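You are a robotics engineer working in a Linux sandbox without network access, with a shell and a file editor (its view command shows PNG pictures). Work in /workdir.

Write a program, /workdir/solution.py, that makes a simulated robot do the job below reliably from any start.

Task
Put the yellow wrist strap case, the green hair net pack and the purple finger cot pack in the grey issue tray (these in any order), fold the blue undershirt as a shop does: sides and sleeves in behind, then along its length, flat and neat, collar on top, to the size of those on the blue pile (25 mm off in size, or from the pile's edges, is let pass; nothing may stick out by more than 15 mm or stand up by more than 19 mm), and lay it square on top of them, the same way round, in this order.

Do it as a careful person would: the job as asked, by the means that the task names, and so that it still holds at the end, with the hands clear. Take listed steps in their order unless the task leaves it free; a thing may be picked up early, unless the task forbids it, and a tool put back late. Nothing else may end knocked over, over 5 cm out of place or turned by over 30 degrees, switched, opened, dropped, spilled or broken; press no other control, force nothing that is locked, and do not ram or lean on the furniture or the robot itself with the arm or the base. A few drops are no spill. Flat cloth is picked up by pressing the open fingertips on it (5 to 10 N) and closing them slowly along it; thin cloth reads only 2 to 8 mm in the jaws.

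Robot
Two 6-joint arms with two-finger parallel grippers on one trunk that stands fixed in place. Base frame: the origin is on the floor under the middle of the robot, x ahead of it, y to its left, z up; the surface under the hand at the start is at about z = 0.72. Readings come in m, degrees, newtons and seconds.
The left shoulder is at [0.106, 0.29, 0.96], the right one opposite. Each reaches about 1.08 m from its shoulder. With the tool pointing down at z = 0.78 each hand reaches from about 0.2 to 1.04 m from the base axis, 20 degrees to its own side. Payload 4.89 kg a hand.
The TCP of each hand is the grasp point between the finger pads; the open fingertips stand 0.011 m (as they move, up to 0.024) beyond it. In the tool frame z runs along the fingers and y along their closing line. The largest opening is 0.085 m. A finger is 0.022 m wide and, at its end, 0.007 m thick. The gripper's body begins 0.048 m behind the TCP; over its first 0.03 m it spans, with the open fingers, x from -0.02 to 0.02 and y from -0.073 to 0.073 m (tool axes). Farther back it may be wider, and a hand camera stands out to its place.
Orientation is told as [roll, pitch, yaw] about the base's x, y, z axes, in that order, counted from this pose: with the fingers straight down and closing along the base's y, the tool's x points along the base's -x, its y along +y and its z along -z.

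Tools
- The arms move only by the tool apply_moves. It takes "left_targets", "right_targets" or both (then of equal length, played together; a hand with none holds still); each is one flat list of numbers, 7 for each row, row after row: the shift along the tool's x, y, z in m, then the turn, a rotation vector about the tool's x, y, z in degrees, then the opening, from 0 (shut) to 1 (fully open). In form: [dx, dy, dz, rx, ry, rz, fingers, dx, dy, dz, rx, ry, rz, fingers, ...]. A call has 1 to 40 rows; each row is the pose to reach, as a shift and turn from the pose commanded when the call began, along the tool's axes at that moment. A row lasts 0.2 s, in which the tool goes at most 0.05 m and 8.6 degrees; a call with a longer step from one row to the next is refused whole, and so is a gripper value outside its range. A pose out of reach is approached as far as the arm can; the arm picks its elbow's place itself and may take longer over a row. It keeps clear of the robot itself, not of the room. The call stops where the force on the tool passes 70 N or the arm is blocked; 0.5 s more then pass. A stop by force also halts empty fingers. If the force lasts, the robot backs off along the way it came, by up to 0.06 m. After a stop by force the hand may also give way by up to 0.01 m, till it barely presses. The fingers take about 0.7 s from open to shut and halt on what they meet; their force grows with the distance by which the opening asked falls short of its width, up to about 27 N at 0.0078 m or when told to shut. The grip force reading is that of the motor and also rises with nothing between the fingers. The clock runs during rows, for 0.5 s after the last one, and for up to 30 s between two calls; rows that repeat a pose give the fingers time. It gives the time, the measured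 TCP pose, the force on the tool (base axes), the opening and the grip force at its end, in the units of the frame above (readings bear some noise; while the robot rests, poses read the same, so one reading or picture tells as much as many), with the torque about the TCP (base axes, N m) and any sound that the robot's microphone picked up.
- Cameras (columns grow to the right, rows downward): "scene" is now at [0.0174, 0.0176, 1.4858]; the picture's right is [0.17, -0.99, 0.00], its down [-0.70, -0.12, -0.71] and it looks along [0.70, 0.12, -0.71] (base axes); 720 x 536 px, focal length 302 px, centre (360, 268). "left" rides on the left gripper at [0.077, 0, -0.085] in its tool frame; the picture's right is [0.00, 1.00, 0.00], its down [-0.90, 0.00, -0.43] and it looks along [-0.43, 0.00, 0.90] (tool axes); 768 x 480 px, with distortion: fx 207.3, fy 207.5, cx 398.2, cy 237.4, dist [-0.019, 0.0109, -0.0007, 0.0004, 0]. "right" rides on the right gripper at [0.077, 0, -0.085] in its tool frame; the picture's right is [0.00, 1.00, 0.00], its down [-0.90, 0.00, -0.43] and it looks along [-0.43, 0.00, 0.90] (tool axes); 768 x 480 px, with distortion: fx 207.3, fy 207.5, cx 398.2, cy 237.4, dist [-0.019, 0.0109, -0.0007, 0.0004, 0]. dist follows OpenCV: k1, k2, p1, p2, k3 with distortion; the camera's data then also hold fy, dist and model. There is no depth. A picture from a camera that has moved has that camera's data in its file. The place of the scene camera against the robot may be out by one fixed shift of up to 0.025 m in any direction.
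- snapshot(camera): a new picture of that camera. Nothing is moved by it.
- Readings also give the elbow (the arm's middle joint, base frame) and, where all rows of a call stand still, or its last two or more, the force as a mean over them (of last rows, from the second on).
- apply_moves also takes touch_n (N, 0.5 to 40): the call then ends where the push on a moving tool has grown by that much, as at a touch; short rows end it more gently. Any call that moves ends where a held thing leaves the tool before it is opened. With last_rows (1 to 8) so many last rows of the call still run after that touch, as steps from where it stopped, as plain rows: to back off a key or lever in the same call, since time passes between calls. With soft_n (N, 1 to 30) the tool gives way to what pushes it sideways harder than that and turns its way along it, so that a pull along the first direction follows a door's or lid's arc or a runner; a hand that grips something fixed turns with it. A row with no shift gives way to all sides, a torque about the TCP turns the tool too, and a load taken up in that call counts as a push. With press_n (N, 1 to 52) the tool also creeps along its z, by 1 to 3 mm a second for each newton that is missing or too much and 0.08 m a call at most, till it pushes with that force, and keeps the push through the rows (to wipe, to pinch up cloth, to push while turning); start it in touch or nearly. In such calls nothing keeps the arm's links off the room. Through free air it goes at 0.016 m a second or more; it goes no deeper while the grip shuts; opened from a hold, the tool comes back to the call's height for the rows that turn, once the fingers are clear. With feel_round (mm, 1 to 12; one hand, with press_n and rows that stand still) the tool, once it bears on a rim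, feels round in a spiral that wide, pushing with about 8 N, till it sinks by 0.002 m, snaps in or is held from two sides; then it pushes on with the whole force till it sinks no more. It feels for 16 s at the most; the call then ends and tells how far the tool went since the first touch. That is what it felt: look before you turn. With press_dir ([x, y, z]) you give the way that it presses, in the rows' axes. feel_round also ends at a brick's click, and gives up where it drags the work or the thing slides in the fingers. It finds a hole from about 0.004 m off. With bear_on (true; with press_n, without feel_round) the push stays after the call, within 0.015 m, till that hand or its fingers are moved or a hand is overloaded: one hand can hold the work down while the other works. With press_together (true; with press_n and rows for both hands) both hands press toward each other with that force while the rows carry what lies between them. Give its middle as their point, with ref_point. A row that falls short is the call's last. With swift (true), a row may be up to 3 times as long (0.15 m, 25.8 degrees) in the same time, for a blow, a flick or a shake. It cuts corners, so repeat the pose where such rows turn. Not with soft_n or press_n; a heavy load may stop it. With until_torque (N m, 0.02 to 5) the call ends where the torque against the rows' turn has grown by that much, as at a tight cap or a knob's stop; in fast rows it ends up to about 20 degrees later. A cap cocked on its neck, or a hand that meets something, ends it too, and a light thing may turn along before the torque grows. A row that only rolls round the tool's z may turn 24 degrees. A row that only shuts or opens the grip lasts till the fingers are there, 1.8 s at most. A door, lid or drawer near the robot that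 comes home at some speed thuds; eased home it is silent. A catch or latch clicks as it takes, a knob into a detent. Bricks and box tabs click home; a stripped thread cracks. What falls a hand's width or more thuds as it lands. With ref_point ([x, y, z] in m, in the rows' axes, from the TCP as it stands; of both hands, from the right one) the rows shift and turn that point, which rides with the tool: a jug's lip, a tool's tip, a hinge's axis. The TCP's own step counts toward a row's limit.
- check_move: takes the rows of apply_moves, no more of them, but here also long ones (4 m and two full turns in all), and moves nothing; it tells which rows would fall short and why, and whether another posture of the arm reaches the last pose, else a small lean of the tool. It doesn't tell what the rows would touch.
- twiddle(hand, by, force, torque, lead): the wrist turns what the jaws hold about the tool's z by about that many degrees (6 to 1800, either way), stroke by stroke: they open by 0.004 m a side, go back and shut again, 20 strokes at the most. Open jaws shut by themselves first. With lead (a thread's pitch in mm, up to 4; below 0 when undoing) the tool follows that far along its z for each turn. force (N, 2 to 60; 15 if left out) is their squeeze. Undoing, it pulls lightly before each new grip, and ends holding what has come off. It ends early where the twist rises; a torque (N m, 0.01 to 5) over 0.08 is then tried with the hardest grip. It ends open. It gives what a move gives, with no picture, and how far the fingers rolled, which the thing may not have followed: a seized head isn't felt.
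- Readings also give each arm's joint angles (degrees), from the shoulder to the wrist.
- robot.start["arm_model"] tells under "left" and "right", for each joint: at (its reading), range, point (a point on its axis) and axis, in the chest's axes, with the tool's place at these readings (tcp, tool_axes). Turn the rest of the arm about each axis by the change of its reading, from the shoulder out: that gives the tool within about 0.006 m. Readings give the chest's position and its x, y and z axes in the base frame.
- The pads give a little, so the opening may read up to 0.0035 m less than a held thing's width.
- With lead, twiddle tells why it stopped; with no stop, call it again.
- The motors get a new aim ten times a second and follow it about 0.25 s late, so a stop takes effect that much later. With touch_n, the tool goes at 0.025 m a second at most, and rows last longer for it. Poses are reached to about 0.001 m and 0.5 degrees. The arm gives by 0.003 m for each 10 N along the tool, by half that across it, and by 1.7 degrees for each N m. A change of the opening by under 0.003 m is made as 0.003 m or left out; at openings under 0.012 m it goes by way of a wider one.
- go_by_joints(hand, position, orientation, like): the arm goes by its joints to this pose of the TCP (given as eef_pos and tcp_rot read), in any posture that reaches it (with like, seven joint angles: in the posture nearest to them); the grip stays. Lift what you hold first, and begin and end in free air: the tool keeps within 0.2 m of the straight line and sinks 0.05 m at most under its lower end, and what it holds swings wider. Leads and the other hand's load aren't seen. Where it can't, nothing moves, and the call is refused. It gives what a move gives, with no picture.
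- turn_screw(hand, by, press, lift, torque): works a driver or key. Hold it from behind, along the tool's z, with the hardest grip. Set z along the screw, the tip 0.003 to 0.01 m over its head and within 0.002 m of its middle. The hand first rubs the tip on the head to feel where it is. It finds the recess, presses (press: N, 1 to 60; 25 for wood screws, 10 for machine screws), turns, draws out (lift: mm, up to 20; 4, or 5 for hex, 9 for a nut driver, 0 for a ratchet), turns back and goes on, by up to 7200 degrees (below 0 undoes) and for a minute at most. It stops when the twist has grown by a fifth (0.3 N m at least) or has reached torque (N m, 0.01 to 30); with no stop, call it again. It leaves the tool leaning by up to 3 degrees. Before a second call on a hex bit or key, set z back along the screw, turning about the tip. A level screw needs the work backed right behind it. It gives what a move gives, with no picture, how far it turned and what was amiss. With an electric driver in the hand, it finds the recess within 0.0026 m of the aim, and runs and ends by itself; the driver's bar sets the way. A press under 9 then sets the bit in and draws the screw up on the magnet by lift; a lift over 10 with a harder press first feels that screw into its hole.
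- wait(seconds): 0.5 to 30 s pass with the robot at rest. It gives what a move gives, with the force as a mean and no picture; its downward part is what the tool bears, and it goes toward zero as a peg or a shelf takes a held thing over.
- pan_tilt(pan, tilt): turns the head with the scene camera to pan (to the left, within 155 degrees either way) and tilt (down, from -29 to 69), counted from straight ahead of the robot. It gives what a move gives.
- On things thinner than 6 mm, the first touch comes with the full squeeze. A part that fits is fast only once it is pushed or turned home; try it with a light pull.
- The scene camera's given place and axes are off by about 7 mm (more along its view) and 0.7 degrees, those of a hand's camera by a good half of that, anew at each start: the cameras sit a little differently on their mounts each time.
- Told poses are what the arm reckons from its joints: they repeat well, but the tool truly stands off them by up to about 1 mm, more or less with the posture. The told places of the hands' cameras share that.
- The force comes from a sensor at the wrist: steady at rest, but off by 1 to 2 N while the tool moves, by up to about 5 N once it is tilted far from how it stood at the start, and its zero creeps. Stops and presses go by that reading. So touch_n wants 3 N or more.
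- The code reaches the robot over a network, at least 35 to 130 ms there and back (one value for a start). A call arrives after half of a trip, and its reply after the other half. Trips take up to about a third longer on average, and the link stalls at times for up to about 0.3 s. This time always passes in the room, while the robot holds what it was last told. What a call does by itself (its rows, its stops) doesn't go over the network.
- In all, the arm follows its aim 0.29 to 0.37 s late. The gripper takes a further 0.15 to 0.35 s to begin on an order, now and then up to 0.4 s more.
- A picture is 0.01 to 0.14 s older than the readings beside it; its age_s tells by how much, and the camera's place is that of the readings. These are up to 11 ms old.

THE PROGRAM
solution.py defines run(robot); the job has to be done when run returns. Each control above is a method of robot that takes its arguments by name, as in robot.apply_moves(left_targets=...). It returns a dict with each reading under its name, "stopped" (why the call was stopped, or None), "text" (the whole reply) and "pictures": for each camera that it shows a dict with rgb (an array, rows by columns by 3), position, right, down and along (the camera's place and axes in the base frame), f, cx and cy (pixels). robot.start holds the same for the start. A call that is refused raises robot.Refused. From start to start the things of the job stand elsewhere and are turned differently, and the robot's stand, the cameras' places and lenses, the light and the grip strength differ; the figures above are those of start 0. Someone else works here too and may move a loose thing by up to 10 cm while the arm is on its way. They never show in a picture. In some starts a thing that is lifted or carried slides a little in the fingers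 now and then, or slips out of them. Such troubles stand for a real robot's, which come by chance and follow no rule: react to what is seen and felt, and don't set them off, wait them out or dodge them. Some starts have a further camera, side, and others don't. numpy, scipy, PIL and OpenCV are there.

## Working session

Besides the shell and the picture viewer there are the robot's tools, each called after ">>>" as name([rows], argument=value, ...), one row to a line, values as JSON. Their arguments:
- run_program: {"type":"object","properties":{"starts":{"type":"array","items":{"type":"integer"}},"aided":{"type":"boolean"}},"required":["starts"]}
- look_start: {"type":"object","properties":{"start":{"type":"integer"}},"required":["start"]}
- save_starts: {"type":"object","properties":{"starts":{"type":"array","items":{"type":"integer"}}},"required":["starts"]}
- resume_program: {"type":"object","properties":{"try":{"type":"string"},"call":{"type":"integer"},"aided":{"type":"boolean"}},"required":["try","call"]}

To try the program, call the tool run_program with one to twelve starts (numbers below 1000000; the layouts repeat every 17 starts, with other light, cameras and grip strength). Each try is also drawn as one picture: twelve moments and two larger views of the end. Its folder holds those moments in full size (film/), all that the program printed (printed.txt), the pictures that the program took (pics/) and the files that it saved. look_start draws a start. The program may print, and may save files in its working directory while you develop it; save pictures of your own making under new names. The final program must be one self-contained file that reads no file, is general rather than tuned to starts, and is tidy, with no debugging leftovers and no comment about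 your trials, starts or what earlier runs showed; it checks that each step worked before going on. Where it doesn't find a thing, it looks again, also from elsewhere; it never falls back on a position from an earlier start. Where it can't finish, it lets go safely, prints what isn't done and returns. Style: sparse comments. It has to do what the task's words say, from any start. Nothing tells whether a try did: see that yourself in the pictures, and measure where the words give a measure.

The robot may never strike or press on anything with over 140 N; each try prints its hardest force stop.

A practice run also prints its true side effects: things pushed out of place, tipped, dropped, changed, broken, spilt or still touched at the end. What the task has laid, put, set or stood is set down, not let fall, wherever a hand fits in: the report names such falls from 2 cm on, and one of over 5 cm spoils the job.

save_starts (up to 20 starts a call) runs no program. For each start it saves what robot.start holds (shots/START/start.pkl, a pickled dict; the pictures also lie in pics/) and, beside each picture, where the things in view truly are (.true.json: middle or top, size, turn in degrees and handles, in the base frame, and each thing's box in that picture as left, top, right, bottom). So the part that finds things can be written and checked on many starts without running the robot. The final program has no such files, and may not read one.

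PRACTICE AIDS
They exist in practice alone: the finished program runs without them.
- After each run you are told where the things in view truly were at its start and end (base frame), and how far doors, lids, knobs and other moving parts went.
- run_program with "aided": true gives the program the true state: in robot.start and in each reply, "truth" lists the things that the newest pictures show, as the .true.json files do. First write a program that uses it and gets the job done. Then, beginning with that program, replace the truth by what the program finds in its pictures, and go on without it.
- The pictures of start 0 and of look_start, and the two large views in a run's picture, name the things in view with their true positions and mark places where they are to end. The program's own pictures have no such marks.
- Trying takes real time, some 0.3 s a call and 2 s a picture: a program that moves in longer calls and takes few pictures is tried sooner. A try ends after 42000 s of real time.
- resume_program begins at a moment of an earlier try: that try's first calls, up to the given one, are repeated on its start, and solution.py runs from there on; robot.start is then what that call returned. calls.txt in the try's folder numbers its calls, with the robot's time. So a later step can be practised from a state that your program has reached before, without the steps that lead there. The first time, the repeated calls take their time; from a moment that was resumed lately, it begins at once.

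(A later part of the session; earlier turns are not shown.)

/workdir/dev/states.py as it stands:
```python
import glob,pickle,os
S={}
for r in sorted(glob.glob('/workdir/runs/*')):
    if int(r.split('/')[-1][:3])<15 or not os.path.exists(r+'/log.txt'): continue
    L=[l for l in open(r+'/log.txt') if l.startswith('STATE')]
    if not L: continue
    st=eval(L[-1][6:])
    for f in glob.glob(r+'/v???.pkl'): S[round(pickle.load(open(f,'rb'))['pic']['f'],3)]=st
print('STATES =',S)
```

View /workdir/v/a.png

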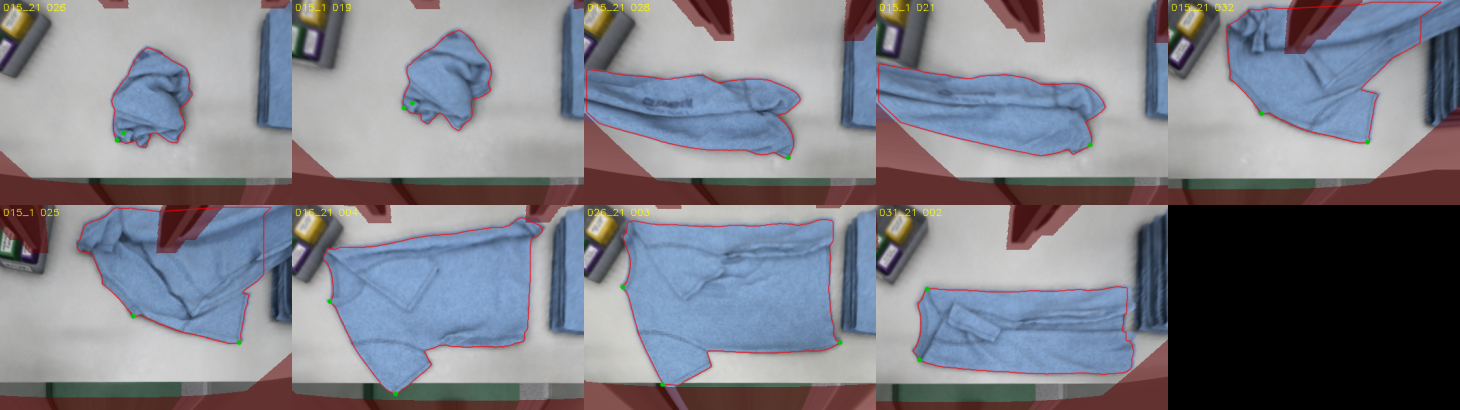

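```bash
cd /workdir && ls && cat mk.sh && wc -l parts/* && cat parts/a_core.py
```

```text
__pycache__
dev
mk.sh
old
parts
pics
runs
shots
solution.py
start0
v
(cat parts/?_*.py parts/dbg.py; python dev/states.py; for n in "$@"; do cat dev/$n.py; done) > solution.py; python -m py_compile solution.py
  287 parts/a_core.py
  303 parts/b_see.py
  238 parts/d_bench.py
   55 parts/dbg.py
  144 parts/e_cloth.py
  191 parts/f_shirt.py
 1218 total
import math

import cv2
import numpy as np
from scipy import ndimage, optimize
from scipy.spatial import cKDTree
from scipy.spatial.distance import cdist
from scipy.spatial.transform import Rotation

HANDS = ("left", "right")
SIDE = {"left": 1, "right": -1}
OTHER = {"left": "right", "right": "left"}
UP = np.array([0.0, 0.0, 1.0])
SPAN = np.array([-1.0, 1.0])
TOOL_DOWN = np.diag([-1.0, 1.0, -1.0])
CUBE = np.array([[x, y, z] for z in (1, -1) for x, y in ((-1, 1), (-1, -1), (1, -1), (1, 1))], float)
JAW = 0.085
TABLE_HEIGHT = 0.72
UPPER_ARM, FOREARM, WRIST_OFFSET, WRIST_LINK, TOOL_LINK = 0.425, 0.392, 0.134, 0.1, 0.242


class Trouble(Exception):
    pass


# ---------------------------------------------------------------- geometry

def norm(v):
    return float(np.linalg.norm(v))


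def unit(v):
    return np.asarray(v, float) / max(norm(v), 1e-9)


def heading(v):
    return math.degrees(math.atan2(v[1], v[0]))


def direction(degrees):
    return np.array([math.cos(math.radians(degrees)), math.sin(math.radians(degrees))])


def across(v):
    return np.array([-v[1], v[0]])


def wrap(angle, period=360.0):
    return (angle + period / 2) % period - period / 2


def at(xy, z):
    return np.array([xy[0], xy[1], z], float)


def turn(axis, degrees):
    return Rotation.from_rotvec(unit(axis) * degrees, degrees=True).as_matrix()


def tool(yaw=0.0, lean=0.0):
    """Fingers down, then tipped by `lean` toward the heading `yaw`; the jaws close across it."""
    return turn(UP, yaw) @ turn([0, 1, 0], -lean) @ TOOL_DOWN


def tip_drop(axes, width):
    """How far the lowest point of the fingers lies under the TCP."""
    reach = 0.0245 - 0.057 + math.sqrt(0.057 ** 2 - (width / 2 - 0.005) ** 2)
    return reach * -axes[2, 2] + 0.011 * abs(axes[2, 0]) + width / 2 * abs(axes[2, 1])


# ---------------------------------------------------------------- arms

class Pose:
    def __init__(self, p, axes, width):
        self.p, self.axes, self.width = np.array(p, float), axes, width

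    def but(self, p=None, axes=None, width=None, by=0.0):
        return Pose(np.add(self.p if p is None else p, by),
                    self.axes if axes is None else axes,
                    self.width if width is None else width)

    def turn_to(self, other):
        return Rotation.from_matrix(self.axes.T @ other.axes).as_rotvec(degrees=True)

    def toward(self, other, f, spin):
        return Pose(self.p + (other.p - self.p) * f, self.axes @ turn(spin, norm(spin) * f),
                    self.width + (other.width - self.width) * f)

    def solids(self, slack=0.0):
        """The gripper as boxes, each given by its corners."""
        half, tip = self.width / 2, tip_drop(TOOL_DOWN, self.width)
        parts = (([0, half + 0.005, tip - 0.019], [0.0125, 0.007, 0.021]),
                 ([0, half + 0.011, tip - 0.027], [0.011, 0.008, 0.02]),
                 ([0, half + 0.018, tip - 0.056], [0.018, 0.017, 0.019]),
                 ([0, half * 0.7 + 0.022, tip - 0.08], [0.02, 0.03, 0.016]),
                 ([0, 0.015, -0.08], [0.034, 0.025, 0.012]))
        return [self.p + (np.multiply(middle, [1, side, 1]) + CUBE * np.add(size, slack)) @ self.axes.T
                for side in (1, -1) for middle, size in parts]


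class Arms:
    """Queues rows for both hands, in the table's frame: x from its front edge, z from its top."""

    def __init__(self, robot):
        self.robot = robot
        self.reading = robot.start
        self.queue = {h: [] for h in HANDS}
        self.wall, self.obstacles = math.inf, []
        self.set_frame(UP * TABLE_HEIGHT, np.eye(3))

    def set_frame(self, origin, frame):
        self.origin, self.frame = origin, frame
        chest = np.array(self.reading["chest position"])
        self.base = {h: self.local(chest + [0.06, 0.42 * SIDE[h], 0.0]) for h in HANDS}
        self.sent = {h: self.measured(h) for h in HANDS}

    def local(self, point):
        return (np.asarray(point) - self.origin) @ self.frame

    def measured(self, hand):
        axes = Rotation.from_euler("xyz", self.reading[hand + "_tcp_rot"], degrees=True).as_matrix()
        return Pose(self.local(self.reading[hand + "_eef_pos"]), self.frame.T @ axes @ TOOL_DOWN,
                    min(self.width(hand), JAW))

    def width(self, hand):
        return self.reading[hand + "_gripper_width"]

    def force(self, hand):
        return self.reading[hand + "_wrist_force"] @ self.frame

    def pose(self, hand):
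        return self.queue[hand][-1] if self.queue[hand] else self.sent[hand]

    def bearing(self, hand, xy):
        """Heading of the arm's plane when the hand stands over xy."""
        v = np.asarray(xy)[:2] - self.base[hand][:2]
        return heading(v) + SIDE[hand] * math.degrees(math.asin(min(1.0, WRIST_OFFSET / norm(v))))

    def links(self, hand, p, axes):
        """The arm's joints from the shoulder to the TCP, or None if the pose is out of reach."""
        base, side, z = self.base[hand], SIDE[hand], axes[:, 2]
        wrist = p - TOOL_LINK * z
        if norm((wrist - base)[:2]) < 0.2:
            return None
        out = at(direction(self.bearing(hand, wrist)), 0)
        pitch = at(across(out), 0)
        if abs(z @ pitch) > 0.94:
            return None
        link = unit(np.cross(z, pitch))
        knuckle = wrist - WRIST_LINK * link
        r, h = (knuckle - base) @ out, knuckle[2] - base[2]
        cos = (r * r + h * h - UPPER_ARM ** 2 - FOREARM ** 2) / (2 * UPPER_ARM * FOREARM)
        if not -0.88 < cos < 0.975:
            return None
        bend = math.acos(cos)
        lift = math.atan2(r, h) - math.atan2(FOREARM * math.sin(bend), UPPER_ARM + FOREARM * cos)
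        nod = math.degrees(lift + bend + math.atan2(link[2], link @ out))
        if not (-1.6 < lift < 1.9 and -60 < nod < 268 and axes[:, 0] @ link < 0.985):
            return None
        elbow = base + UPPER_ARM * (out * math.sin(lift) + UP * math.cos(lift))
        inward = -side * WRIST_OFFSET * pitch
        return np.array([base, base + inward, elbow + inward, elbow, knuckle - inward, knuckle, wrist, p])

    def roll(self, hand, pose):
        z = pose.axes[:, 2]
        link = np.cross(z, at(direction(self.bearing(hand, pose.p - TOOL_LINK * z) + 90), 0))
        return heading([-pose.axes[:, 0] @ link, pose.axes[:, 1] @ link])

    def reaches(self, hand, pose):
        balls = self.balls(hand, pose)
        return balls is not None and self.wall_gap(balls) > 0.02

    def overlap(self, pose, steepness=10.0):
        """How far the gripper would have to rise to clear the obstacles, whose sides count as slopes."""
        points = np.vstack(pose.solids())
        return max([(box.height - steepness * (box.outside(points) - 0.015).clip(0) - points[:, 2]).max()
                    for box in self.obstacles] + [-1.0])

    def wall_gap(self, balls):
        generous = 0.02 * (np.arange(len(balls)) < 50)
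        return self.wall - (balls[:, 1] + balls[:, 3] - generous).max()

    def balls(self, hand, pose):
        """The arm as a chain of balls (x, y, z, radius), or None if the pose is out of reach."""
        links = self.links(hand, pose.p, pose.axes)
        if links is None:
            return None
        base, shoulder, upper, elbow, fore, knuckle, wrist, _ = links
        beyond = lambda a, b: a + 0.028 * unit(a - b)
        on_tool = lambda *v: pose.p + pose.axes @ v
        half = 0.035 + pose.width / 5
        starts, ends, radii = map(np.array, zip(
            (base, beyond(shoulder, base), 0.06), (shoulder, upper, 0.058), (beyond(upper, elbow), elbow, 0.06),
            (elbow, fore, 0.042), (beyond(fore, knuckle), knuckle, 0.042), (beyond(knuckle, wrist), wrist, 0.042),
            (on_tool(0, 0, -0.27), on_tool(0, 0, -0.1), 0.042),
            (on_tool(0.04, 0, -0.12), on_tool(0.08, 0, -0.095), 0.022),
            (on_tool(0, -half, -0.075), on_tool(0, half, -0.075), 0.024),
            (on_tool(0, 0, -0.05), on_tool(0, 0, 0.01), 0.015)))
        return np.c_[np.linspace(starts, ends, 10, axis=1).reshape(-1, 3), np.repeat(radii, 10)]

    def gap(self, poses):
        """Free space between the arms and to the wall; negative also if a pose is out of reach."""
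        a, b = (self.balls(h, poses[h]) for h in HANDS)
        if a is None or b is None:
            return -1.0
        return min((cdist(a[:, :3], b[:, :3]) - a[:, 3:] - b[:, 3]).min(), self.wall_gap(a), self.wall_gap(b))

    def go(self, goals, speed=0.5, rows=1):
        """Queues straight moves that begin and end together."""
        if len(goals) > 1:
            self.level()
        spins = {}
        for hand, goal in goals.items():
            start = self.pose(hand)
            spins[hand] = start.turn_to(goal)
            if abs(self.roll(hand, goal) - self.roll(hand, start) - spins[hand][2]) > 180:
                spins[hand] -= 360 * unit(spins[hand])
            rows = max(rows, math.ceil(norm(goal.p - start.p) / (0.2 * speed)),
                       math.ceil(norm(spins[hand]) / (8.4 if speed < 0.25 else 20)))
        for hand, goal in goals.items():
            start = self.pose(hand)
            self.queue[hand] += [start.toward(goal, (i + 1) / rows, spins[hand]) for i in range(rows)]

    def move(self, hand, p=None, axes=None, width=None, by=0.0, speed=0.5, rows=1):
        self.go({hand: self.pose(hand).but(p, axes, width, by)}, speed, rows)

    def clearance(self):
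        """The least gap between the arms over the queued rows."""
        return min((self.gap({h: (self.queue[h][row:] + [self.pose(h)])[0] for h in HANDS})
                    for row in range(max(map(len, self.queue.values())))), default=1.0)

    def travel(self, goals, speed=0.6):
        """Queues a way through free air on which the arms keep apart."""
        self.level()
        before, best = self.queue, (-math.inf, None)
        singly = [{h: goal} for h, goal in goals.items()]
        upright = {}
        for hand, goal in goals.items():
            middle = (self.pose(hand).p + goal.p) / 2
            out = (middle - self.base[hand])[:2]
            middle = at(self.base[hand][:2] + unit(out) * np.clip(norm(out), 0.5, 0.75), max(middle[2], 0.2))
            upright[hand] = Pose(middle, tool(self.bearing(hand, middle)), goal.width)
        for way in ([goals], singly, singly[::-1], [upright, goals], [upright] + singly, [upright] + singly[::-1]):
            self.queue = {h: list(rows) for h, rows in before.items()}
            for leg in way:
                self.go(leg, speed)
                self.level()
            best = max(best, (self.clearance(), self.queue), key=lambda b: b[0])
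            if best[0] > min(0.03, self.gap(self.sent), self.gap({h: self.pose(h) for h in HANDS})) - 0.002:
                break
        self.queue = best[1]

    def level(self, extra=0):
        count = max(map(len, self.queue.values())) + extra
        for hand in HANDS:
            self.queue[hand] += [self.pose(hand)] * (count - len(self.queue[hand]))

    def play(self, **options):
        """Runs the queued rows; gives the reason if they were stopped."""
        hands = [h for h in HANDS if self.queue[h]]
        self.level()
        clearance, queue, self.queue = self.clearance(), self.queue, {h: [] for h in HANDS}
        if clearance < min(0.01, self.gap(self.sent) - 0.002):
            raise Trouble("a move is out of reach or brings the arms too close together")
        for first in range(0, len(queue["left"]), 40):
            call, swift = dict(options), False
            for hand in hands:
                start, poses = self.sent[hand], queue[hand][first:first + 40]
                call[hand + "_targets"] = [
                    float(x) for q in poses
                    for x in (*(start.axes.T @ (q.p - start.p)), *start.turn_to(q), np.clip(q.width / JAW, 0, 1))]
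                swift |= any(norm(b.p - a.p) > 0.0495 or norm(a.turn_to(b)) > 8.5
                             for a, b in zip([start] + poses, poses))
            if swift:
                call["swift"] = True
            self.reading = self.robot.apply_moves(**call)
            stopped = self.reading["stopped"]
            for hand in hands:
                aim, real = queue[hand][first:first + 40][-1], self.measured(hand)
                if norm(aim.turn_to(real)) > 4:
                    aim = real.but(width=aim.width)
                elif stopped or "press_n" in options or norm(aim.p - real.p) > 0.02:
                    aim = aim.but(real.p)
                self.sent[hand] = aim
            if stopped:
                return stopped
        return None
```

```bash
cd /workdir && cat parts/b_see.py
```

```text
# ---------------------------------------------------------------- pictures

# Ranges of ln(B/R) and of ln(G/sqrt(RB)) after white balance.
HUES = {
    "blue": ((0.25, 1.3), (-0.16, 0.2)),
    "yellow": ((-9.0, -0.55), (0.05, 9.0)),
    "green": ((-0.4, 9.0), (0.24, 9.0)),
    "purple": ((0.0, 9.0), (-9.0, -0.22)),
}
PACKS = ("yellow", "green", "purple")
PACK_HEIGHT, TRAY_HEIGHT, TRAY_FLOOR = 0.028, 0.035, 0.004
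TOP_SEAM = 0.33
BALL = np.vstack([CUBE / 3 ** 0.5, np.eye(3), -np.eye(3)]) * 1.2


def disc(radius):
    return cv2.getStructuringElement(cv2.MORPH_ELLIPSE, (2 * radius + 1,) * 2)


def grown(mask, radius):
    return cv2.dilate(mask.astype(np.uint8), disc(radius)) > 0


def opened(mask, radius):
    return cv2.morphologyEx(mask.astype(np.uint8), cv2.MORPH_OPEN, disc(radius)) > 0


def blobs(mask, least):
    """The connected parts of at least that many pixels, the largest first."""
    count, labels, stats, _ = cv2.connectedComponentsWithStats(mask.astype(np.uint8))
    order = sorted(range(1, count), key=lambda i: -stats[i, cv2.CC_STAT_AREA])
    return [labels == i for i in order if stats[i, cv2.CC_STAT_AREA] >= least]


def border(mask):
    contours, _ = cv2.findContours(mask.astype(np.uint8), cv2.RETR_EXTERNAL, cv2.CHAIN_APPROX_NONE)
    return max(contours, key=cv2.contourArea)[:, 0]


def hull(points):
    return points[cv2.convexHull(points.astype(np.float32), returnPoints=False)[:, 0]]


def outside(polygon, points):
    """How far the points lie outside a convex, counter-clockwise polygon."""
    sides = np.roll(polygon, -1, axis=0) - polygon
    normals = sides[:, ::-1] * [1, -1] / np.linalg.norm(sides, axis=1, keepdims=True).clip(1e-9)
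    return (points @ normals.T - (polygon * normals).sum(axis=1)).max(axis=-1)


class Box:
    """Stands on the table; its length runs along the heading `yaw`."""

    def __init__(self, x, y, yaw, length, width, height):
        self.xy, self.yaw, self.length, self.width, self.height = np.array([x, y]), yaw, length, width, height

    @classmethod
    def around(cls, points, height):
        (x, y), (a, b), yaw = cv2.minAreaRect((points * 1000).astype(np.float32))
        return cls(x / 1000, y / 1000, wrap(yaw + 90 * (b > a), 180), max(a, b) / 1000, min(a, b) / 1000, height)

    def point(self, along, aside):
        return self.xy + along * direction(self.yaw) + aside * direction(self.yaw + 90)

    def corners(self):
        return np.array([self.point(a * self.length / 2, b * self.width / 2) for a, b, _ in CUBE[:4]])

    def outside(self, points):
        return outside(self.corners(), np.asarray(points)[..., :2])

    def shadow(self, eye):
        """What the box hides of the table from that eye."""
        foot = self.corners()
        return hull(np.vstack([foot, eye[:2] + (foot - eye[:2]) * eye[2] / (eye[2] - self.height)]))


class Camera:
    """A picture and the place it was taken from; `shift` corrects that place along the camera's axes."""

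    def __init__(self, arms, name, picture, shift=(0.0, 0.0, 0.0)):
        self.arms, self.name, self.picture = arms, name, picture
        self.rgb = cv2.GaussianBlur(np.float32(picture["rgb"]), (0, 0), 0.6) + 2
        self.axes = np.array([picture[k] for k in ("right", "down", "along")]) @ arms.frame
        self.eye = arms.local(picture["position"]) + shift @ self.axes

    def project(self, points):
        c = self.picture
        q = (points - np.float32(self.eye)) @ np.float32(self.axes.T)
        x, y = (np.clip(q[..., i] / q[..., 2].clip(0.003), -6, 6) for i in (0, 1))
        k1, k2, p1, p2, k3 = [0.0] * 5 if c.get("dist") is None else c["dist"]
        r = np.minimum(x * x + y * y, 6)
        x, y = x * k + 2 * p1 * x * y + p2 * (r + 2 * x * x), y * k + 2 * p2 * x * y + p1 * (r + 2 * y * y)
        return np.stack([c["f"] * x + c["cx"], (c.get("fy") or c["f"]) * y + c["cy"]], -1).astype(np.float32)

    def mount_error(self):
        """The shift that makes the outline of the hand's own open fingertips fit its picture."""
        pose = self.arms.measured(self.name)
        half, tip = pose.width / 2, tip_drop(TOOL_DOWN, pose.width)
        pad = np.array([[0.011, half + 0.007, tip], [0.011, half, tip], [-0.011, half, tip],
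                        [-0.011, half, tip - 0.035]])
        rim = np.linspace(pad[:-1], pad[1:], 8, axis=1)[:, 1:-1]
        rim = pose.p + np.vstack([rim, rim * [1, -1, 1]]) @ pose.axes.T
        sides = self.project(rim[:, -1]) - self.project(rim[:, 0])
        normals = np.array([across(unit(v)) * (1 if i < 3 else -1) for i, v in enumerate(sides)])
        slope = np.dstack(np.gradient(cv2.GaussianBlur(np.sqrt(self.rgb.max(axis=2)), (0, 0), 1.2))[::-1])
        best = np.zeros(3)
        for step in (0.0015, 0.0003):
            shifts = best + np.mgrid[-7:8, -7:8, -7:8].reshape(3, -1).T * step
            pixels = self.project(rim.reshape(-1, 3) - (shifts @ self.axes)[:, None])
            rise = cv2.remap(slope, pixels, None, cv2.INTER_LINEAR) * np.repeat(normals, rim.shape[1], axis=0)
            best = shifts[rise.sum(axis=(1, 2)).argmax()]
        return best

    def robot_mask(self):
        mask = np.zeros(self.rgb.shape[:2], np.uint8)
        solids = []
        for hand in HANDS:
            pose = self.arms.measured(hand)
            slack = 0.0 if hand == self.name else 0.008 if self.name in HANDS else 0.03
            solids += pose.solids(slack)
            balls = self.arms.balls(hand, pose)
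            for ball in [] if balls is None else balls[:60 if hand == self.name else 90]:
                solids.append(ball[:3] + BALL * (ball[3] + slack))
        for solid in solids:
            if (solid.mean(axis=0) - self.eye) @ self.axes[2] > 0.01:
                cv2.fillConvexPoly(mask, hull(self.project(solid)).astype(np.int32), 1)
        return mask


class View:
    """A picture, redrawn as a map of the table."""

    def __init__(self, camera, x=(-0.1, 0.76), y=(-1.0, 0.8), step=0.002):
        self.camera, self.eye, self.step = camera, camera.eye, step
        self.corner = np.array([x[0], y[0]])
        self.grid = np.stack(np.meshgrid(np.arange(*x, step), np.arange(*y, step)), -1).astype(np.float32)
        pixels = camera.project(np.insert(self.grid, 2, 0.0, axis=2))
        self.seen = cv2.remap(1 - camera.robot_mask(), pixels, None, cv2.INTER_NEAREST) > 0
        rgb = cv2.remap(camera.rgb, pixels, None, cv2.INTER_LINEAR, borderMode=cv2.BORDER_REPLICATE)
        bright = rgb[::4, ::4][self.seen[::4, ::4]]
        if len(bright) < 100:
            raise Trouble(f"the {camera.name} camera does not see the table")
        bright = bright[bright.min(axis=1) >= np.percentile(bright.min(axis=1), 65)]
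        self.rgb = rgb / np.median(bright, axis=0)
        red, green, blue = cv2.split(np.log(cv2.GaussianBlur(self.rgb, (0, 0), 0.7)))
        self.cool, self.verdant = blue - red, green - (red + blue) / 2
        self.light = self.rgb.mean(axis=2)

    def mask(self, colour):
        (a, b), (c, d) = HUES[colour]
        return self.seen & (a < self.cool) & (self.cool < b) & (c < self.verdant) & (self.verdant < d) & (self.light > 0.1)

    def sample(self, image, points):
        cells = (np.asarray(points) - self.corner) / self.step
        return ndimage.map_coordinates(np.float32(image), np.moveaxis(cells[..., ::-1], -1, 0), order=1)

    def behind(self, xy, height):
        """Where on the map a point at that height shows."""
        return self.eye[:2] + (xy - self.eye[:2]) / (1 - height / self.eye[2])

    def before(self, xy, height):
        return self.eye[:2] + (xy - self.eye[:2]) * (1 - height / self.eye[2])

    def outline(self, mask):
        """The mask's border on the table, and where it is a true edge of the thing."""
        cells = border(mask)
        return self.corner + cells * self.step, ~grown(~self.seen, 2)[cells[:, 1], cells[:, 0]]

    def covered_by(self, box, margin):
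        return outside(box.shadow(self.eye), self.grid) < margin

    def fit_box(self, mask, height, like=None):
        """The box whose outline the mask shows, and the misfit; `like` fixes its size."""
        solid = cv2.fillConvexPoly(np.zeros(mask.shape, np.uint8), hull(np.argwhere(mask)[:, ::-1]), 1)
        points, true = self.outline((solid > 0) & self.seen)
        if true.mean() < (0.5 if like else 0.85):
            return None, math.inf
        guess = Box.around(self.before(points, height / 2), height)
        size = [like.length, like.width] if like else []

        def misfit(values):
            return outside(Box(*values, *size, height).shadow(self.eye), points[true][::2]) + self.step / 2

        fit = min((optimize.least_squares(misfit, start, loss="soft_l1", f_scale=0.002,
                                          x_scale=[1, 1, 1000, 1, 1][:len(start)], max_nfev=30)
                   for start in ([*guess.xy, guess.yaw + spin, guess.length, guess.width][:5 - len(size)]
                                 for spin in (0, 45, 90, -45))), key=lambda fit: fit.cost)
        return Box.around(Box(*fit.x, *size, height).corners(), height), float(np.abs(fit.fun).mean())

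    def sharpen(self, box, image, reach):
        """Moves each side of the box's top to where the image rises most steeply outward."""
        offsets, fits = np.arange(-reach, reach, 0.0005), []
        for yaw in box.yaw + np.arange(-5, 5.1, 0.5):
            strength, ends = 0.0, []
            for k, (size, span) in enumerate([(box.length, box.width), (box.width, box.length)] * 2):
                normal = direction(yaw + 90 * k)
                side = box.xy + np.linspace(-0.4, 0.4, 25)[:, None] * span * across(normal)
                points = self.behind(side + (size / 2 + offsets)[:, None, None] * normal, box.height)
                rise = ndimage.gaussian_filter1d(self.sample(image, points), 2, axis=0, order=1)
                rise = (rise * (self.sample(self.seen, points).min(axis=0) > 0.5)).mean(axis=1) - 1e-6 * np.abs(offsets)
                strength += rise.max()
                ends.append(size / 2 + offsets[rise.argmax()])
            xy = box.xy + (direction(yaw) * (ends[0] - ends[2]) + direction(yaw + 90) * (ends[1] - ends[3])) / 2
            fits.append((strength, Box(*xy, yaw, ends[0] + ends[2], ends[1] + ends[3], box.height)))
        return max(fits, key=lambda fit: fit[0])[1]


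def find_edge(view, headings):
    """A table's edge: its strength, the heading of its inward normal and its offset along that."""
    things = grown(opened(view.mask("blue"), 2), 8)
    level = cv2.GaussianBlur(np.where(view.seen & ~things, view.rgb.min(axis=2), np.nan), (0, 0), 1.2)
    slope = np.nan_to_num(np.stack(np.gradient(level)[::-1], -1))
    strong = np.linalg.norm(slope, axis=2) > 0.006
    points, slope = view.grid[strong], slope[strong]
    best = (0.0, None, None)
    for angle in headings:
        depth, rise = points @ direction(angle), slope @ direction(angle)
        votes = ndimage.gaussian_filter1d(np.histogram(depth, 2000, (-1, 1), weights=rise)[0], 3)
        best = max(best, (votes.max(), angle, votes.argmax() / 1000 - 0.9995), key=lambda b: b[0])
    return best


def find_pack(view, colour):
    mask = view.mask(colour) & (view.grid[..., 0] > (0.007 if colour == "green" else -0.05))
    for blob in blobs(grown(mask, 2), 0.0008 / view.step ** 2)[:3]:
        box, misfit = view.fit_box(blob & mask, PACK_HEIGHT)
        if misfit < 0.003 and 0.055 < box.length < 0.11 and 0.018 < box.width < 0.068:
            return box
    return None


def find_tray(view, like=None):
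    table = cv2.medianBlur(np.uint8(np.where(view.seen & (view.grid[..., 0] > 0), view.light, 1).clip(0, 2) * 120), 151)
    dark = view.seen & (view.light * 120 < 0.6 * table) & (view.grid[..., 0] > 0.01)
    for colour in HUES:
        dark &= ~grown(opened(view.mask(colour), 2), 8 if colour == "blue" else 2) & ~view.mask(colour)
    dark = opened(dark, 1)
    for blob in blobs(grown(dark, 3), 1500)[:5]:
        box, misfit = view.fit_box(blob & dark, TRAY_HEIGHT, like)
        if misfit < 0.006 and 0.17 < box.length < 0.26 and 0.11 < box.width < 0.18:
            return view.sharpen(box, np.log(np.minimum(view.rgb.max(axis=2), 0.85)), 0.02)
    return None


def find_pile(view, height, near=None):
    """The pile's top shirt, headed toward its collar."""
    blue = view.mask("blue") & (not near or view.covered_by(near, 0.03))
    fits = [view.fit_box(grown(blob, 4) & blue, height) for blob in blobs(opened(ndimage.binary_fill_holes(blue), 8), 10000)]
    box, misfit = min(fits + [(None, math.inf)], key=lambda fit: fit[1])
    if misfit > 0.004:
        return None
    rough = np.abs(ndimage.gaussian_laplace(view.light, 1.5))
    patch = np.mgrid[0.012:0.06:0.002, -0.06:0.06:0.002].reshape(2, -1).T
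    ends = np.array([[box.point(end * (box.length / 2 - a), b) for a, b in patch] for end in (1, -1)])
    marks = view.sample(rough, view.behind(ends, height)).mean(axis=1)
    box.yaw = wrap(box.yaw + 180 * marks.argmax())
    return box


class Outline:
    """The outline of the shirt on the table, clockwise."""

    def __init__(self, view, pile):
        parts = blobs(opened(view.mask("blue"), 1) & ~view.covered_by(pile, 0.02), 0.015 / view.step ** 2)
        if not parts:
            raise Trouble("the shirt is not to be seen")
        self.view, self.mask = view, ndimage.binary_fill_holes(parts[0])
        points, true = view.outline(self.mask)
        self.points = view.before(ndimage.gaussian_filter1d(points, 1, axis=0, mode="wrap"), 0.004)[true]
        if len(self.points) < 100:
            raise Trouble("the shirt is hidden")

    def extreme(self, angle):
        return self.points[(self.points @ direction(angle)).argmax()]

    def inward(self, point, radius=0.05):
        """The heading from a point of the outline into the cloth."""
        near = self.mask & (np.linalg.norm(self.view.grid - point, axis=2) < radius)
        return heading(self.view.grid[near].mean(axis=0) - point)

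    def edge(self, point, angle):
        """Where the outline is last crossed on the way from a point along a heading."""
        way, offsets = direction(angle), self.points - point
        ahead = offsets[np.abs(offsets @ across(way)) < 0.005] @ way
        if not len(ahead):
            raise Trouble("an edge of the shirt is not to be seen")
        return point + ahead.max() * way

    def sleeve(self, angle):
        """The tip of the sleeve that points along the heading, and the end of its top seam at the neck."""
        points = np.roll(self.points, -(self.points @ direction(angle)).argmax(), axis=0)
        reach = np.maximum.accumulate(np.linalg.norm(points - points[0], axis=1))
        options = [i for i in np.flatnonzero(np.abs(reach - TOP_SEAM) < 0.045) if i < len(points) - 12]
        if not options:
            raise Trouble("no sleeve lies spread out")
        neck = max(options, key=lambda i: (points[i] - points[i - 12]) @ across(unit(points[i + 12] - points[i - 12])))
        bulge = (points[:neck] - points[0]) @ across(unit(points[neck] - points[0]))
        if bulge.min() < -0.02 or bulge.max() > 0.05:
            raise Trouble("no sleeve lies spread out")
        return points[0], points[neck]
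```

```bash
cd /workdir && cat parts/d_bench.py
```

```text
# ---------------------------------------------------------------- the bench

LOOK_LEANS = (10, -5, 20, 30, 40, 50)


class Bench:
    """Finds the table, the tray and the pile, and points the cameras."""

    def __init__(self, robot):
        self.robot, self.arms = robot, Arms(robot)
        self.shift = {h: Camera(self.arms, h, robot.start["pictures"][h]).mount_error() for h in HANDS}
        self.left_end = self.tray = self.pile = None

    def look(self, name, **window):
        picture = self.robot.snapshot(camera=name)["pictures"][name]
        return View(Camera(self.arms, name, picture, self.shift.get(name, np.zeros(3))), **window)

    def vantage(self, hand, xy, height=0.44, leans=LOOK_LEANS, other=None):
        """A pose from which the hand's camera has xy in the part of its picture that is free of fingers."""
        arms = self.arms
        for lean in leans:
            for yaw in (0, arms.bearing(hand, xy)):
                axes = tool(yaw, lean)
                eye = at(xy - direction(yaw) * height * math.tan(math.radians(lean + 10)), height)
                pose = Pose(eye - axes @ [0.077, 0, -0.085], axes, JAW)
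                if arms.gap({hand: pose, OTHER[hand]: other or arms.pose(OTHER[hand])}) > 0.03:
                    return pose
        raise Trouble(f"the {hand} camera cannot be brought to look at {np.round(xy, 2)}")

    def look_at(self, hand, xy, height=0.44, leans=LOOK_LEANS, alone=False, **window):
        """Looks with a hand's camera; with `alone`, the other hand goes out of the way."""
        goals = {OTHER[hand]: self.resting(OTHER[hand])} if alone else {}
        goals[hand] = self.vantage(hand, np.array(xy), height, leans, goals.get(OTHER[hand]))
        self.arms.travel(goals)
        self.arms.level(1)
        self.arms.play()
        return self.look(hand, **window)

    def resting(self, hand):
        base = self.arms.base[hand][:2]
        way = np.array([0.1, self.left_end - (0.25 if hand == "left" else 1.15)]) - base
        xy = base + unit(way) * np.clip(norm(way), 0.45, 0.55)
        return Pose(at(xy, 0.33), tool(heading(way), 10), JAW)

    def find_table(self):
        arms = self.arms
        for name in ("right", "left", "scene"):
            view = self.look(name, x=(-0.1, 1.1), y=(-0.9, 0.7))
            strength, angle, depth = find_edge(view, np.arange(-70, 70, 0.5))
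            if strength > 12:
                break
        else:
            raise Trouble("the table's edge is not to be seen")
        arms.set_frame(arms.origin + at(direction(angle) * depth, 0), turn(UP, angle))
        for name in ("right", "scene", "left"):
            strength, _, offset = find_edge(self.look(name, x=(0.0, 0.6), y=(0.2, 0.9)), [-90])
            if strength > 3.5:
                self.left_end, arms.wall = -offset, 0.04 - offset
                return
        raise Trouble("the table's left end is not to be seen")

    def find_pile(self):
        arms = self.arms
        arms.travel({"left": self.resting("left")})
        for xy in ([0.3, self.left_end - 1.0], [0.4, self.left_end - 1.1], [0.35, self.left_end - 0.8]):
            pile = find_pile(self.look_at("right", xy, 0.55), 0.05)
            if pile:
                break
        else:
            raise Trouble("the pile is not to be seen")
        axes = tool(arms.bearing("right", pile.xy))
        arms.travel({"right": Pose(at(pile.point(-0.05, 0), 0.12), axes, 0.03)})
        arms.play()
        arms.move("right", by=-0.09 * UP, speed=0.2)
        arms.play(touch_n=3)
        pile.height = arms.measured("right").p[2] - tip_drop(axes, 0.03)
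        arms.move("right", by=0.06 * UP)
        self.pile = pile
        self.measure_pile()

    def measure_pile(self):
        for height in (0.44, 0.55):
            pile = find_pile(self.look_at("right", self.pile.xy + [0.06, 0], height, alone=True), self.pile.height, self.pile)
            if pile:
                self.pile = pile
                return
        raise Trouble("the pile cannot be measured")


# ---------------------------------------------------------------- packs

class Packs:
    """Puts the three packs in the tray."""

    def __init__(self, bench):
        self.bench, self.arms = bench, bench.arms
        self.area = np.array([0.28, bench.left_end - 0.27])
        self.hand = min(HANDS, key=lambda h: norm(self.area - self.arms.base[h][:2]))
        self.found = {}

    def take_stock(self):
        """Finds the tray and the packs that are not in it."""
        bench, tray, stowed, self.found = self.bench, None, set(), {}
        for offset, height in (([0, 0], 0.46), ([0.15, 0], 0.36), ([-0.1, 0], 0.33), ([0.05, -0.15], 0.4)):
            view = bench.look_at(self.hand, self.area + offset, height, y=(bench.left_end - 0.8, bench.left_end))
            tray = find_tray(view) or tray
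            for colour in set(PACKS) - stowed:
                if tray and (view.mask(colour) & (tray.outside(view.before(view.grid, 0.03)) < -0.008)).sum() > 60:
                    stowed.add(colour)
                pack = find_pack(view, colour)
                if pack and tray and tray.outside(pack.corners()).max() > 0.01:
                    self.found[colour] = pack
            missing = [colour + " pack" for colour in PACKS if colour not in stowed | set(self.found)]
            if not missing:
                bench.tray = tray
                return
        raise Trouble("not to be seen: " + (", ".join(missing) if tray else "the tray"))

    def stow(self):
        bench, other = self.bench, OTHER[self.hand]
        self.arms.travel({other: bench.vantage(other, self.area - [0, 0.45]) if other == "right" else bench.resting(other)})
        for _ in range(9):
            self.take_stock()
            xy = bench.tray.xy
            bench.tray = find_tray(bench.look_at(self.hand, xy, 0.3, y=xy[1] + SPAN * 0.25)) or bench.tray
            if not self.found:
                self.arms.travel({self.hand: bench.resting(self.hand)})
                return
            self.carry(max(self.found, key=lambda colour: self.room(colour)))
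        raise Trouble("the packs do not stay in the tray")

    def room(self, colour):
        """Free space for the fingers beside a pack."""
        pack = self.found[colour]
        others = [box for name, box in self.found.items() if name != colour]
        sides = [pack.point(a, b) for a in SPAN * 0.015 for b in SPAN * pack.width / 2]
        return min(np.abs(box.outside(sides)).min() for box in others + [self.bench.tray])

    def slot(self, colour, tray):
        """Two packs lie side by side in the tray's near half, the widest one behind them."""
        far = np.sign(direction(tray.yaw) @ (tray.xy - self.arms.base[self.hand][:2]))
        along, aside = {"yellow": (0.047, 0.0), "green": (-0.049, 0.0262), "purple": (-0.049, -0.0312)}[colour]
        return tray.point(far * along, far * aside)

    @staticmethod
    def hold(xy, yaw, lean, width):
        axes = tool(yaw, lean)
        return Pose(at(xy, 0.019) - 0.012 * axes[:, 2], axes, width)

    def plan(self, colour):
        """The grip's yaw at the pack and at the tray, and its lean."""
        arms, hand, pack, tray = self.arms, self.hand, self.found[colour], self.bench.tray
        for lean in (0, 12, 22, -25, -35, -45):
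            options = []
            for pick in (pack.yaw, pack.yaw + 180):
                for place in (tray.yaw, tray.yaw + 180):
                    poses = [self.hold(pack.xy, pick, lean, JAW), self.hold(self.slot(colour, tray), place, lean, JAW)]
                    rolls = [arms.roll(hand, pose) for pose in poses]
                    if all(arms.reaches(hand, pose.but(by=UP * z)) for pose in poses for z in (-0.01, 0.1)):
                        options.append((abs(rolls[0] - rolls[1]) + abs(rolls[0]) / 2, pick, place, lean))
            if options:
                return min(options)[1:]
        raise Trouble(f"the {colour} pack or its place in the tray is out of reach")

    def pick(self, colour):
        arms, hand = self.arms, self.hand
        for _ in range(3):
            pack, (yaw, place, lean) = self.found[colour], self.plan(colour)
            pose = self.hold(pack.xy, yaw, lean, JAW)
            arms.travel({hand: pose.but(by=-0.085 * pose.axes[:, 2])})
            arms.level(1)
            arms.play()
            view = self.bench.look(hand, x=pack.xy[0] + SPAN * 0.17, y=pack.xy[1] + SPAN * 0.17, step=0.001)
            seen = find_pack(view, colour)
            if not seen:
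                return None
            self.found[colour] = seen
            if norm(seen.xy - pack.xy) < 0.015 and abs(wrap(seen.yaw - yaw, 180)) < 12:
                break
        else:
            return None
        opening = min(JAW, seen.width + 2 * np.clip(self.room(colour) - 0.014, 0.005, 0.012))
        pose = self.hold(seen.xy, yaw + wrap(seen.yaw - yaw, 180), lean, opening)
        arms.go({hand: pose.but(by=0.028 * UP)}, 0.2, rows=3)
        arms.play()
        arms.go({hand: pose}, 0.2)
        if not arms.play(touch_n=6):
            arms.move(hand, width=seen.width - 0.008)
            arms.move(hand, rows=1)
            arms.play()
            if self.holding():
                return place, lean
        self.let_go(opening)
        return None

    def holding(self):
        return self.arms.width(self.hand) > self.arms.pose(self.hand).width + 0.0015

    def let_go(self, opening):
        self.arms.move(self.hand, width=opening)
        self.arms.move(self.hand, rows=1)
        self.arms.move(self.hand, by=0.06 * UP, speed=0.15)
        self.arms.play()

    def carry(self, colour):
        arms, hand, bench = self.arms, self.hand, self.bench
        grip = self.pick(colour)
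        if not grip:
            return
        origin, opening = arms.pose(hand), arms.width(hand) + 0.007
        goal = self.hold(self.slot(colour, bench.tray), *grip, origin.width).but(by=TRAY_FLOOR * UP)
        arms.move(hand, by=0.046 * UP, speed=0.15)
        for place in (goal, origin):
            arms.move(hand, rows=1)
            arms.go({hand: place.but(at(place.p, origin.p[2] + 0.046))}, 0.24)
            arms.play()
            if not self.holding():
                break
            if place is goal and self.tray_moved():
                continue
            arms.go({hand: place.but(by=0.005 * UP)}, 0.2)
            if not arms.play(touch_n=3):
                arms.go({hand: place})
                break
            if place is origin or arms.pose(hand).p[2] < place.p[2] + 0.02:
                arms.move(hand, by=-0.003 * UP)
                break
            arms.move(hand, at(place.p, origin.p[2] + 0.046))
        self.let_go(opening)

    def tray_moved(self):
        """Whether the other hand's camera sees bare table where the tray's floor should be."""
        tray = self.bench.tray
        view = self.bench.look(OTHER[self.hand], y=(tray.xy[1] - 0.6, tray.xy[1] + 0.2))
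        bare = opened(view.seen & (view.light > 0.8), 10)
        return (bare & (tray.outside(view.grid) < -0.005)).sum() * view.step ** 2 > 0.0015
```

```bash
cd /workdir && cat parts/e_cloth.py
```

```text
# ---------------------------------------------------------------- handling cloth

PRESS, GIVE = 8.0, 0.0003
FINGERTIP = 0.024


class Hands:
    """Picks up, carries and lets go of cloth. Points are those of the fingertips."""

    def __init__(self, arms):
        self.arms = arms

    def tip(self, hand):
        pose = self.arms.pose(hand)
        return pose.p + FINGERTIP * pose.axes[:, 2]

    def span(self):
        return norm(self.tip("left") - self.tip("right"))

    def yaw(self, hand):
        x, y, _ = self.arms.pose(hand).axes.T
        return heading([y[1] - x[0], -y[0] - x[1]])

    def eased(self, hand, tip, axes, width):
        """The pose with the fingertips there that leans the least from these axes, or None."""
        outward = at(direction(self.arms.bearing(hand, tip)), 0)
        for lean in sorted(range(-48, 91, 3), key=abs):
            leaning = turn(np.cross(outward, UP), lean) @ axes
            pose = Pose(tip - FINGERTIP * leaning[:, 2], leaning, width)
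            if leaning[2, 2] < -0.5 and all(self.arms.reaches(hand, pose.but(by=m * outward)) for m in SPAN * 0.012):
                return pose
        return None

    def carrying(self, hand, tip, yaw, tilt=(0.0, 0.0)):
        """`tilt` tips the fingers that way by that many degrees."""
        return self.eased(hand, np.array(tip), turn(at(-across(tilt), 0), norm(tilt)) @ tool(yaw), 0.0)

    def haul(self, goals, speed=0.24):
        """Queues straight moves, raised where they pass the tray or the pile."""
        arms = self.arms
        if None in goals.values():
            raise Trouble("the hands do not reach far enough to handle the shirt")
        arms.level()
        first = len(arms.queue["left"])
        arms.go(goals, speed)
        for hand in goals:
            arms.queue[hand][first:] = [pose.but(by=max(0.0, arms.overlap(pose, 1.5) + 0.004) * UP)
                                        for pose in arms.queue[hand][first:]]

    def carry(self, left, right, speed=0.24, tilt=0.0, splay=0.0):
        """Moves both hands, their jaws square to the line between them, tipped forward and inward."""
        line = heading(np.subtract(right, left))
        self.haul({h: self.carrying(h, tip, self.yaw(h) + wrap(line - self.yaw(h), 90),
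                                    tilt * direction(line + 90) + splay * SIDE[h] * direction(line))
                   for h, tip in zip(HANDS, (left, right))}, speed)

    def free(self, hand, pose):
        return self.arms.reaches(hand, pose.but(by=-0.01 * UP)) and self.arms.overlap(pose) < 0.008

    def touching(self, hand, xy, yaw, width, floor=0.0):
        for lean in (0, 10, -10, 20, -20, 30, -30, 40, -40):
            axes = tool(yaw, lean)
            pose = Pose(at(xy - 0.02 * axes[:2, 2], floor - 0.0005 + tip_drop(axes, width)), axes, width)
            if self.free(hand, pose):
                return pose
        raise Trouble(f"the {hand} hand cannot get at the cloth at {np.round(xy, 2)}")

    def descend(self, poses):
        arms = self.arms
        arms.travel({h: pose.but(by=0.085 * UP) for h, pose in poses.items()})
        arms.go({h: pose.but(by=0.008 * UP) for h, pose in poses.items()}, 0.16)
        arms.go(poses)

    def pinch(self, poses):
        """Presses the open fingertips on flat cloth and shuts them along it."""
        arms = self.arms
        self.descend(poses)
        for _ in range(5):
            arms.play()
            missing = {h: PRESS - arms.force(h)[2] for h in poses}
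            pressed = {h: arms.pose(h).but(by=-GIVE * missing[h] * UP) for h in poses}
            if max(missing.values()) < 3:
                break
            arms.go(pressed)
        for part in (0.8, 0.5, 0.0) if max(pose.width for pose in poses.values()) > 0.052 else (0.0,):
            for hand, pose in pressed.items():
                rise = tip_drop(pose.axes, pose.width * part) - tip_drop(pose.axes, pose.width)
                arms.move(hand, pose.p + rise * UP, width=pose.width * part)
        self.check(poses)

    def scooping(self, hand, corner, headings, depth=0.04, thickness=0.005, floor=0.0):
        """Poses in which one fingertip stays on the cloth while the other sweeps its corner up against it."""
        for inward in headings:
            for lean in (0, 10, -10, 20, -20):
                poses = []
                for width in np.linspace(depth + 0.012, 0.7 * thickness, 5):
                    tilt = math.degrees(math.asin(min(thickness / width, 0.57)))
                    cos, sin = direction(tilt)
                    axes = turn(at(direction(inward - 90), 0), tilt) @ tool(wrap(inward + 90, 180), lean)
                    middle = at(corner + direction(inward) * (depth - width * cos / 2),
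                                floor - 0.0015 + (0.007 + width / 2) * sin + 0.011 * abs(axes[2, 0]))
                    poses.append(Pose(middle - tip_drop(TOOL_DOWN, width) * axes[:, 2], axes, width))
                if all(self.free(hand, pose) for pose in poses):
                    return poses[:-1] + [poses[-1].but(width=0.0)]
        raise Trouble(f"the {hand} hand cannot get at the corner at {np.round(corner, 2)}")

    def scoop(self, ways):
        self.descend({h: poses[0] for h, poses in ways.items()})
        self.arms.level(1)
        for step in range(1, 5):
            self.arms.go({h: poses[step] for h, poses in ways.items()}, rows=2)
        self.check(ways)

    def check(self, hands=HANDS):
        """Runs what is queued, and makes sure that these hands hold cloth."""
        arms = self.arms
        stopped = arms.play()
        if max(map(arms.width, hands)) > 0.012:
            arms.level(2)
            arms.play()
        if stopped or min(map(arms.width, hands)) < 0.0008:
            raise Trouble("a move was stopped" if stopped else "the cloth is not in the jaws")

    def stretch(self, most):
        """Draws the hands apart till the cloth between them is taut; gives its length."""
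        line = self.tip("left") - self.tip("right")
        self.check()
        step = unit(line) * (most - norm(line)) / 2
        self.arms.go({h: self.arms.pose(h).but(by=step * SIDE[h]) for h in HANDS}, 0.2)
        self.arms.play(touch_n=3)
        return self.span()

    def tension(self):
        return (self.arms.force("right") - self.arms.force("left")) @ unit(self.tip("left") - self.tip("right")) / 2

    def release(self, hands=HANDS, width=0.035):
        arms = self.arms
        arms.level()
        arms.go({h: arms.pose(h).but(width=width) for h in hands})
        axes = {h: arms.pose(h).axes for h in hands}
        self.haul({h: self.eased(h, self.tip(h) + 0.05 * UP - 0.04 * axes[h][:, 2], axes[h], width) for h in hands}, 0.2)
        arms.level()
```

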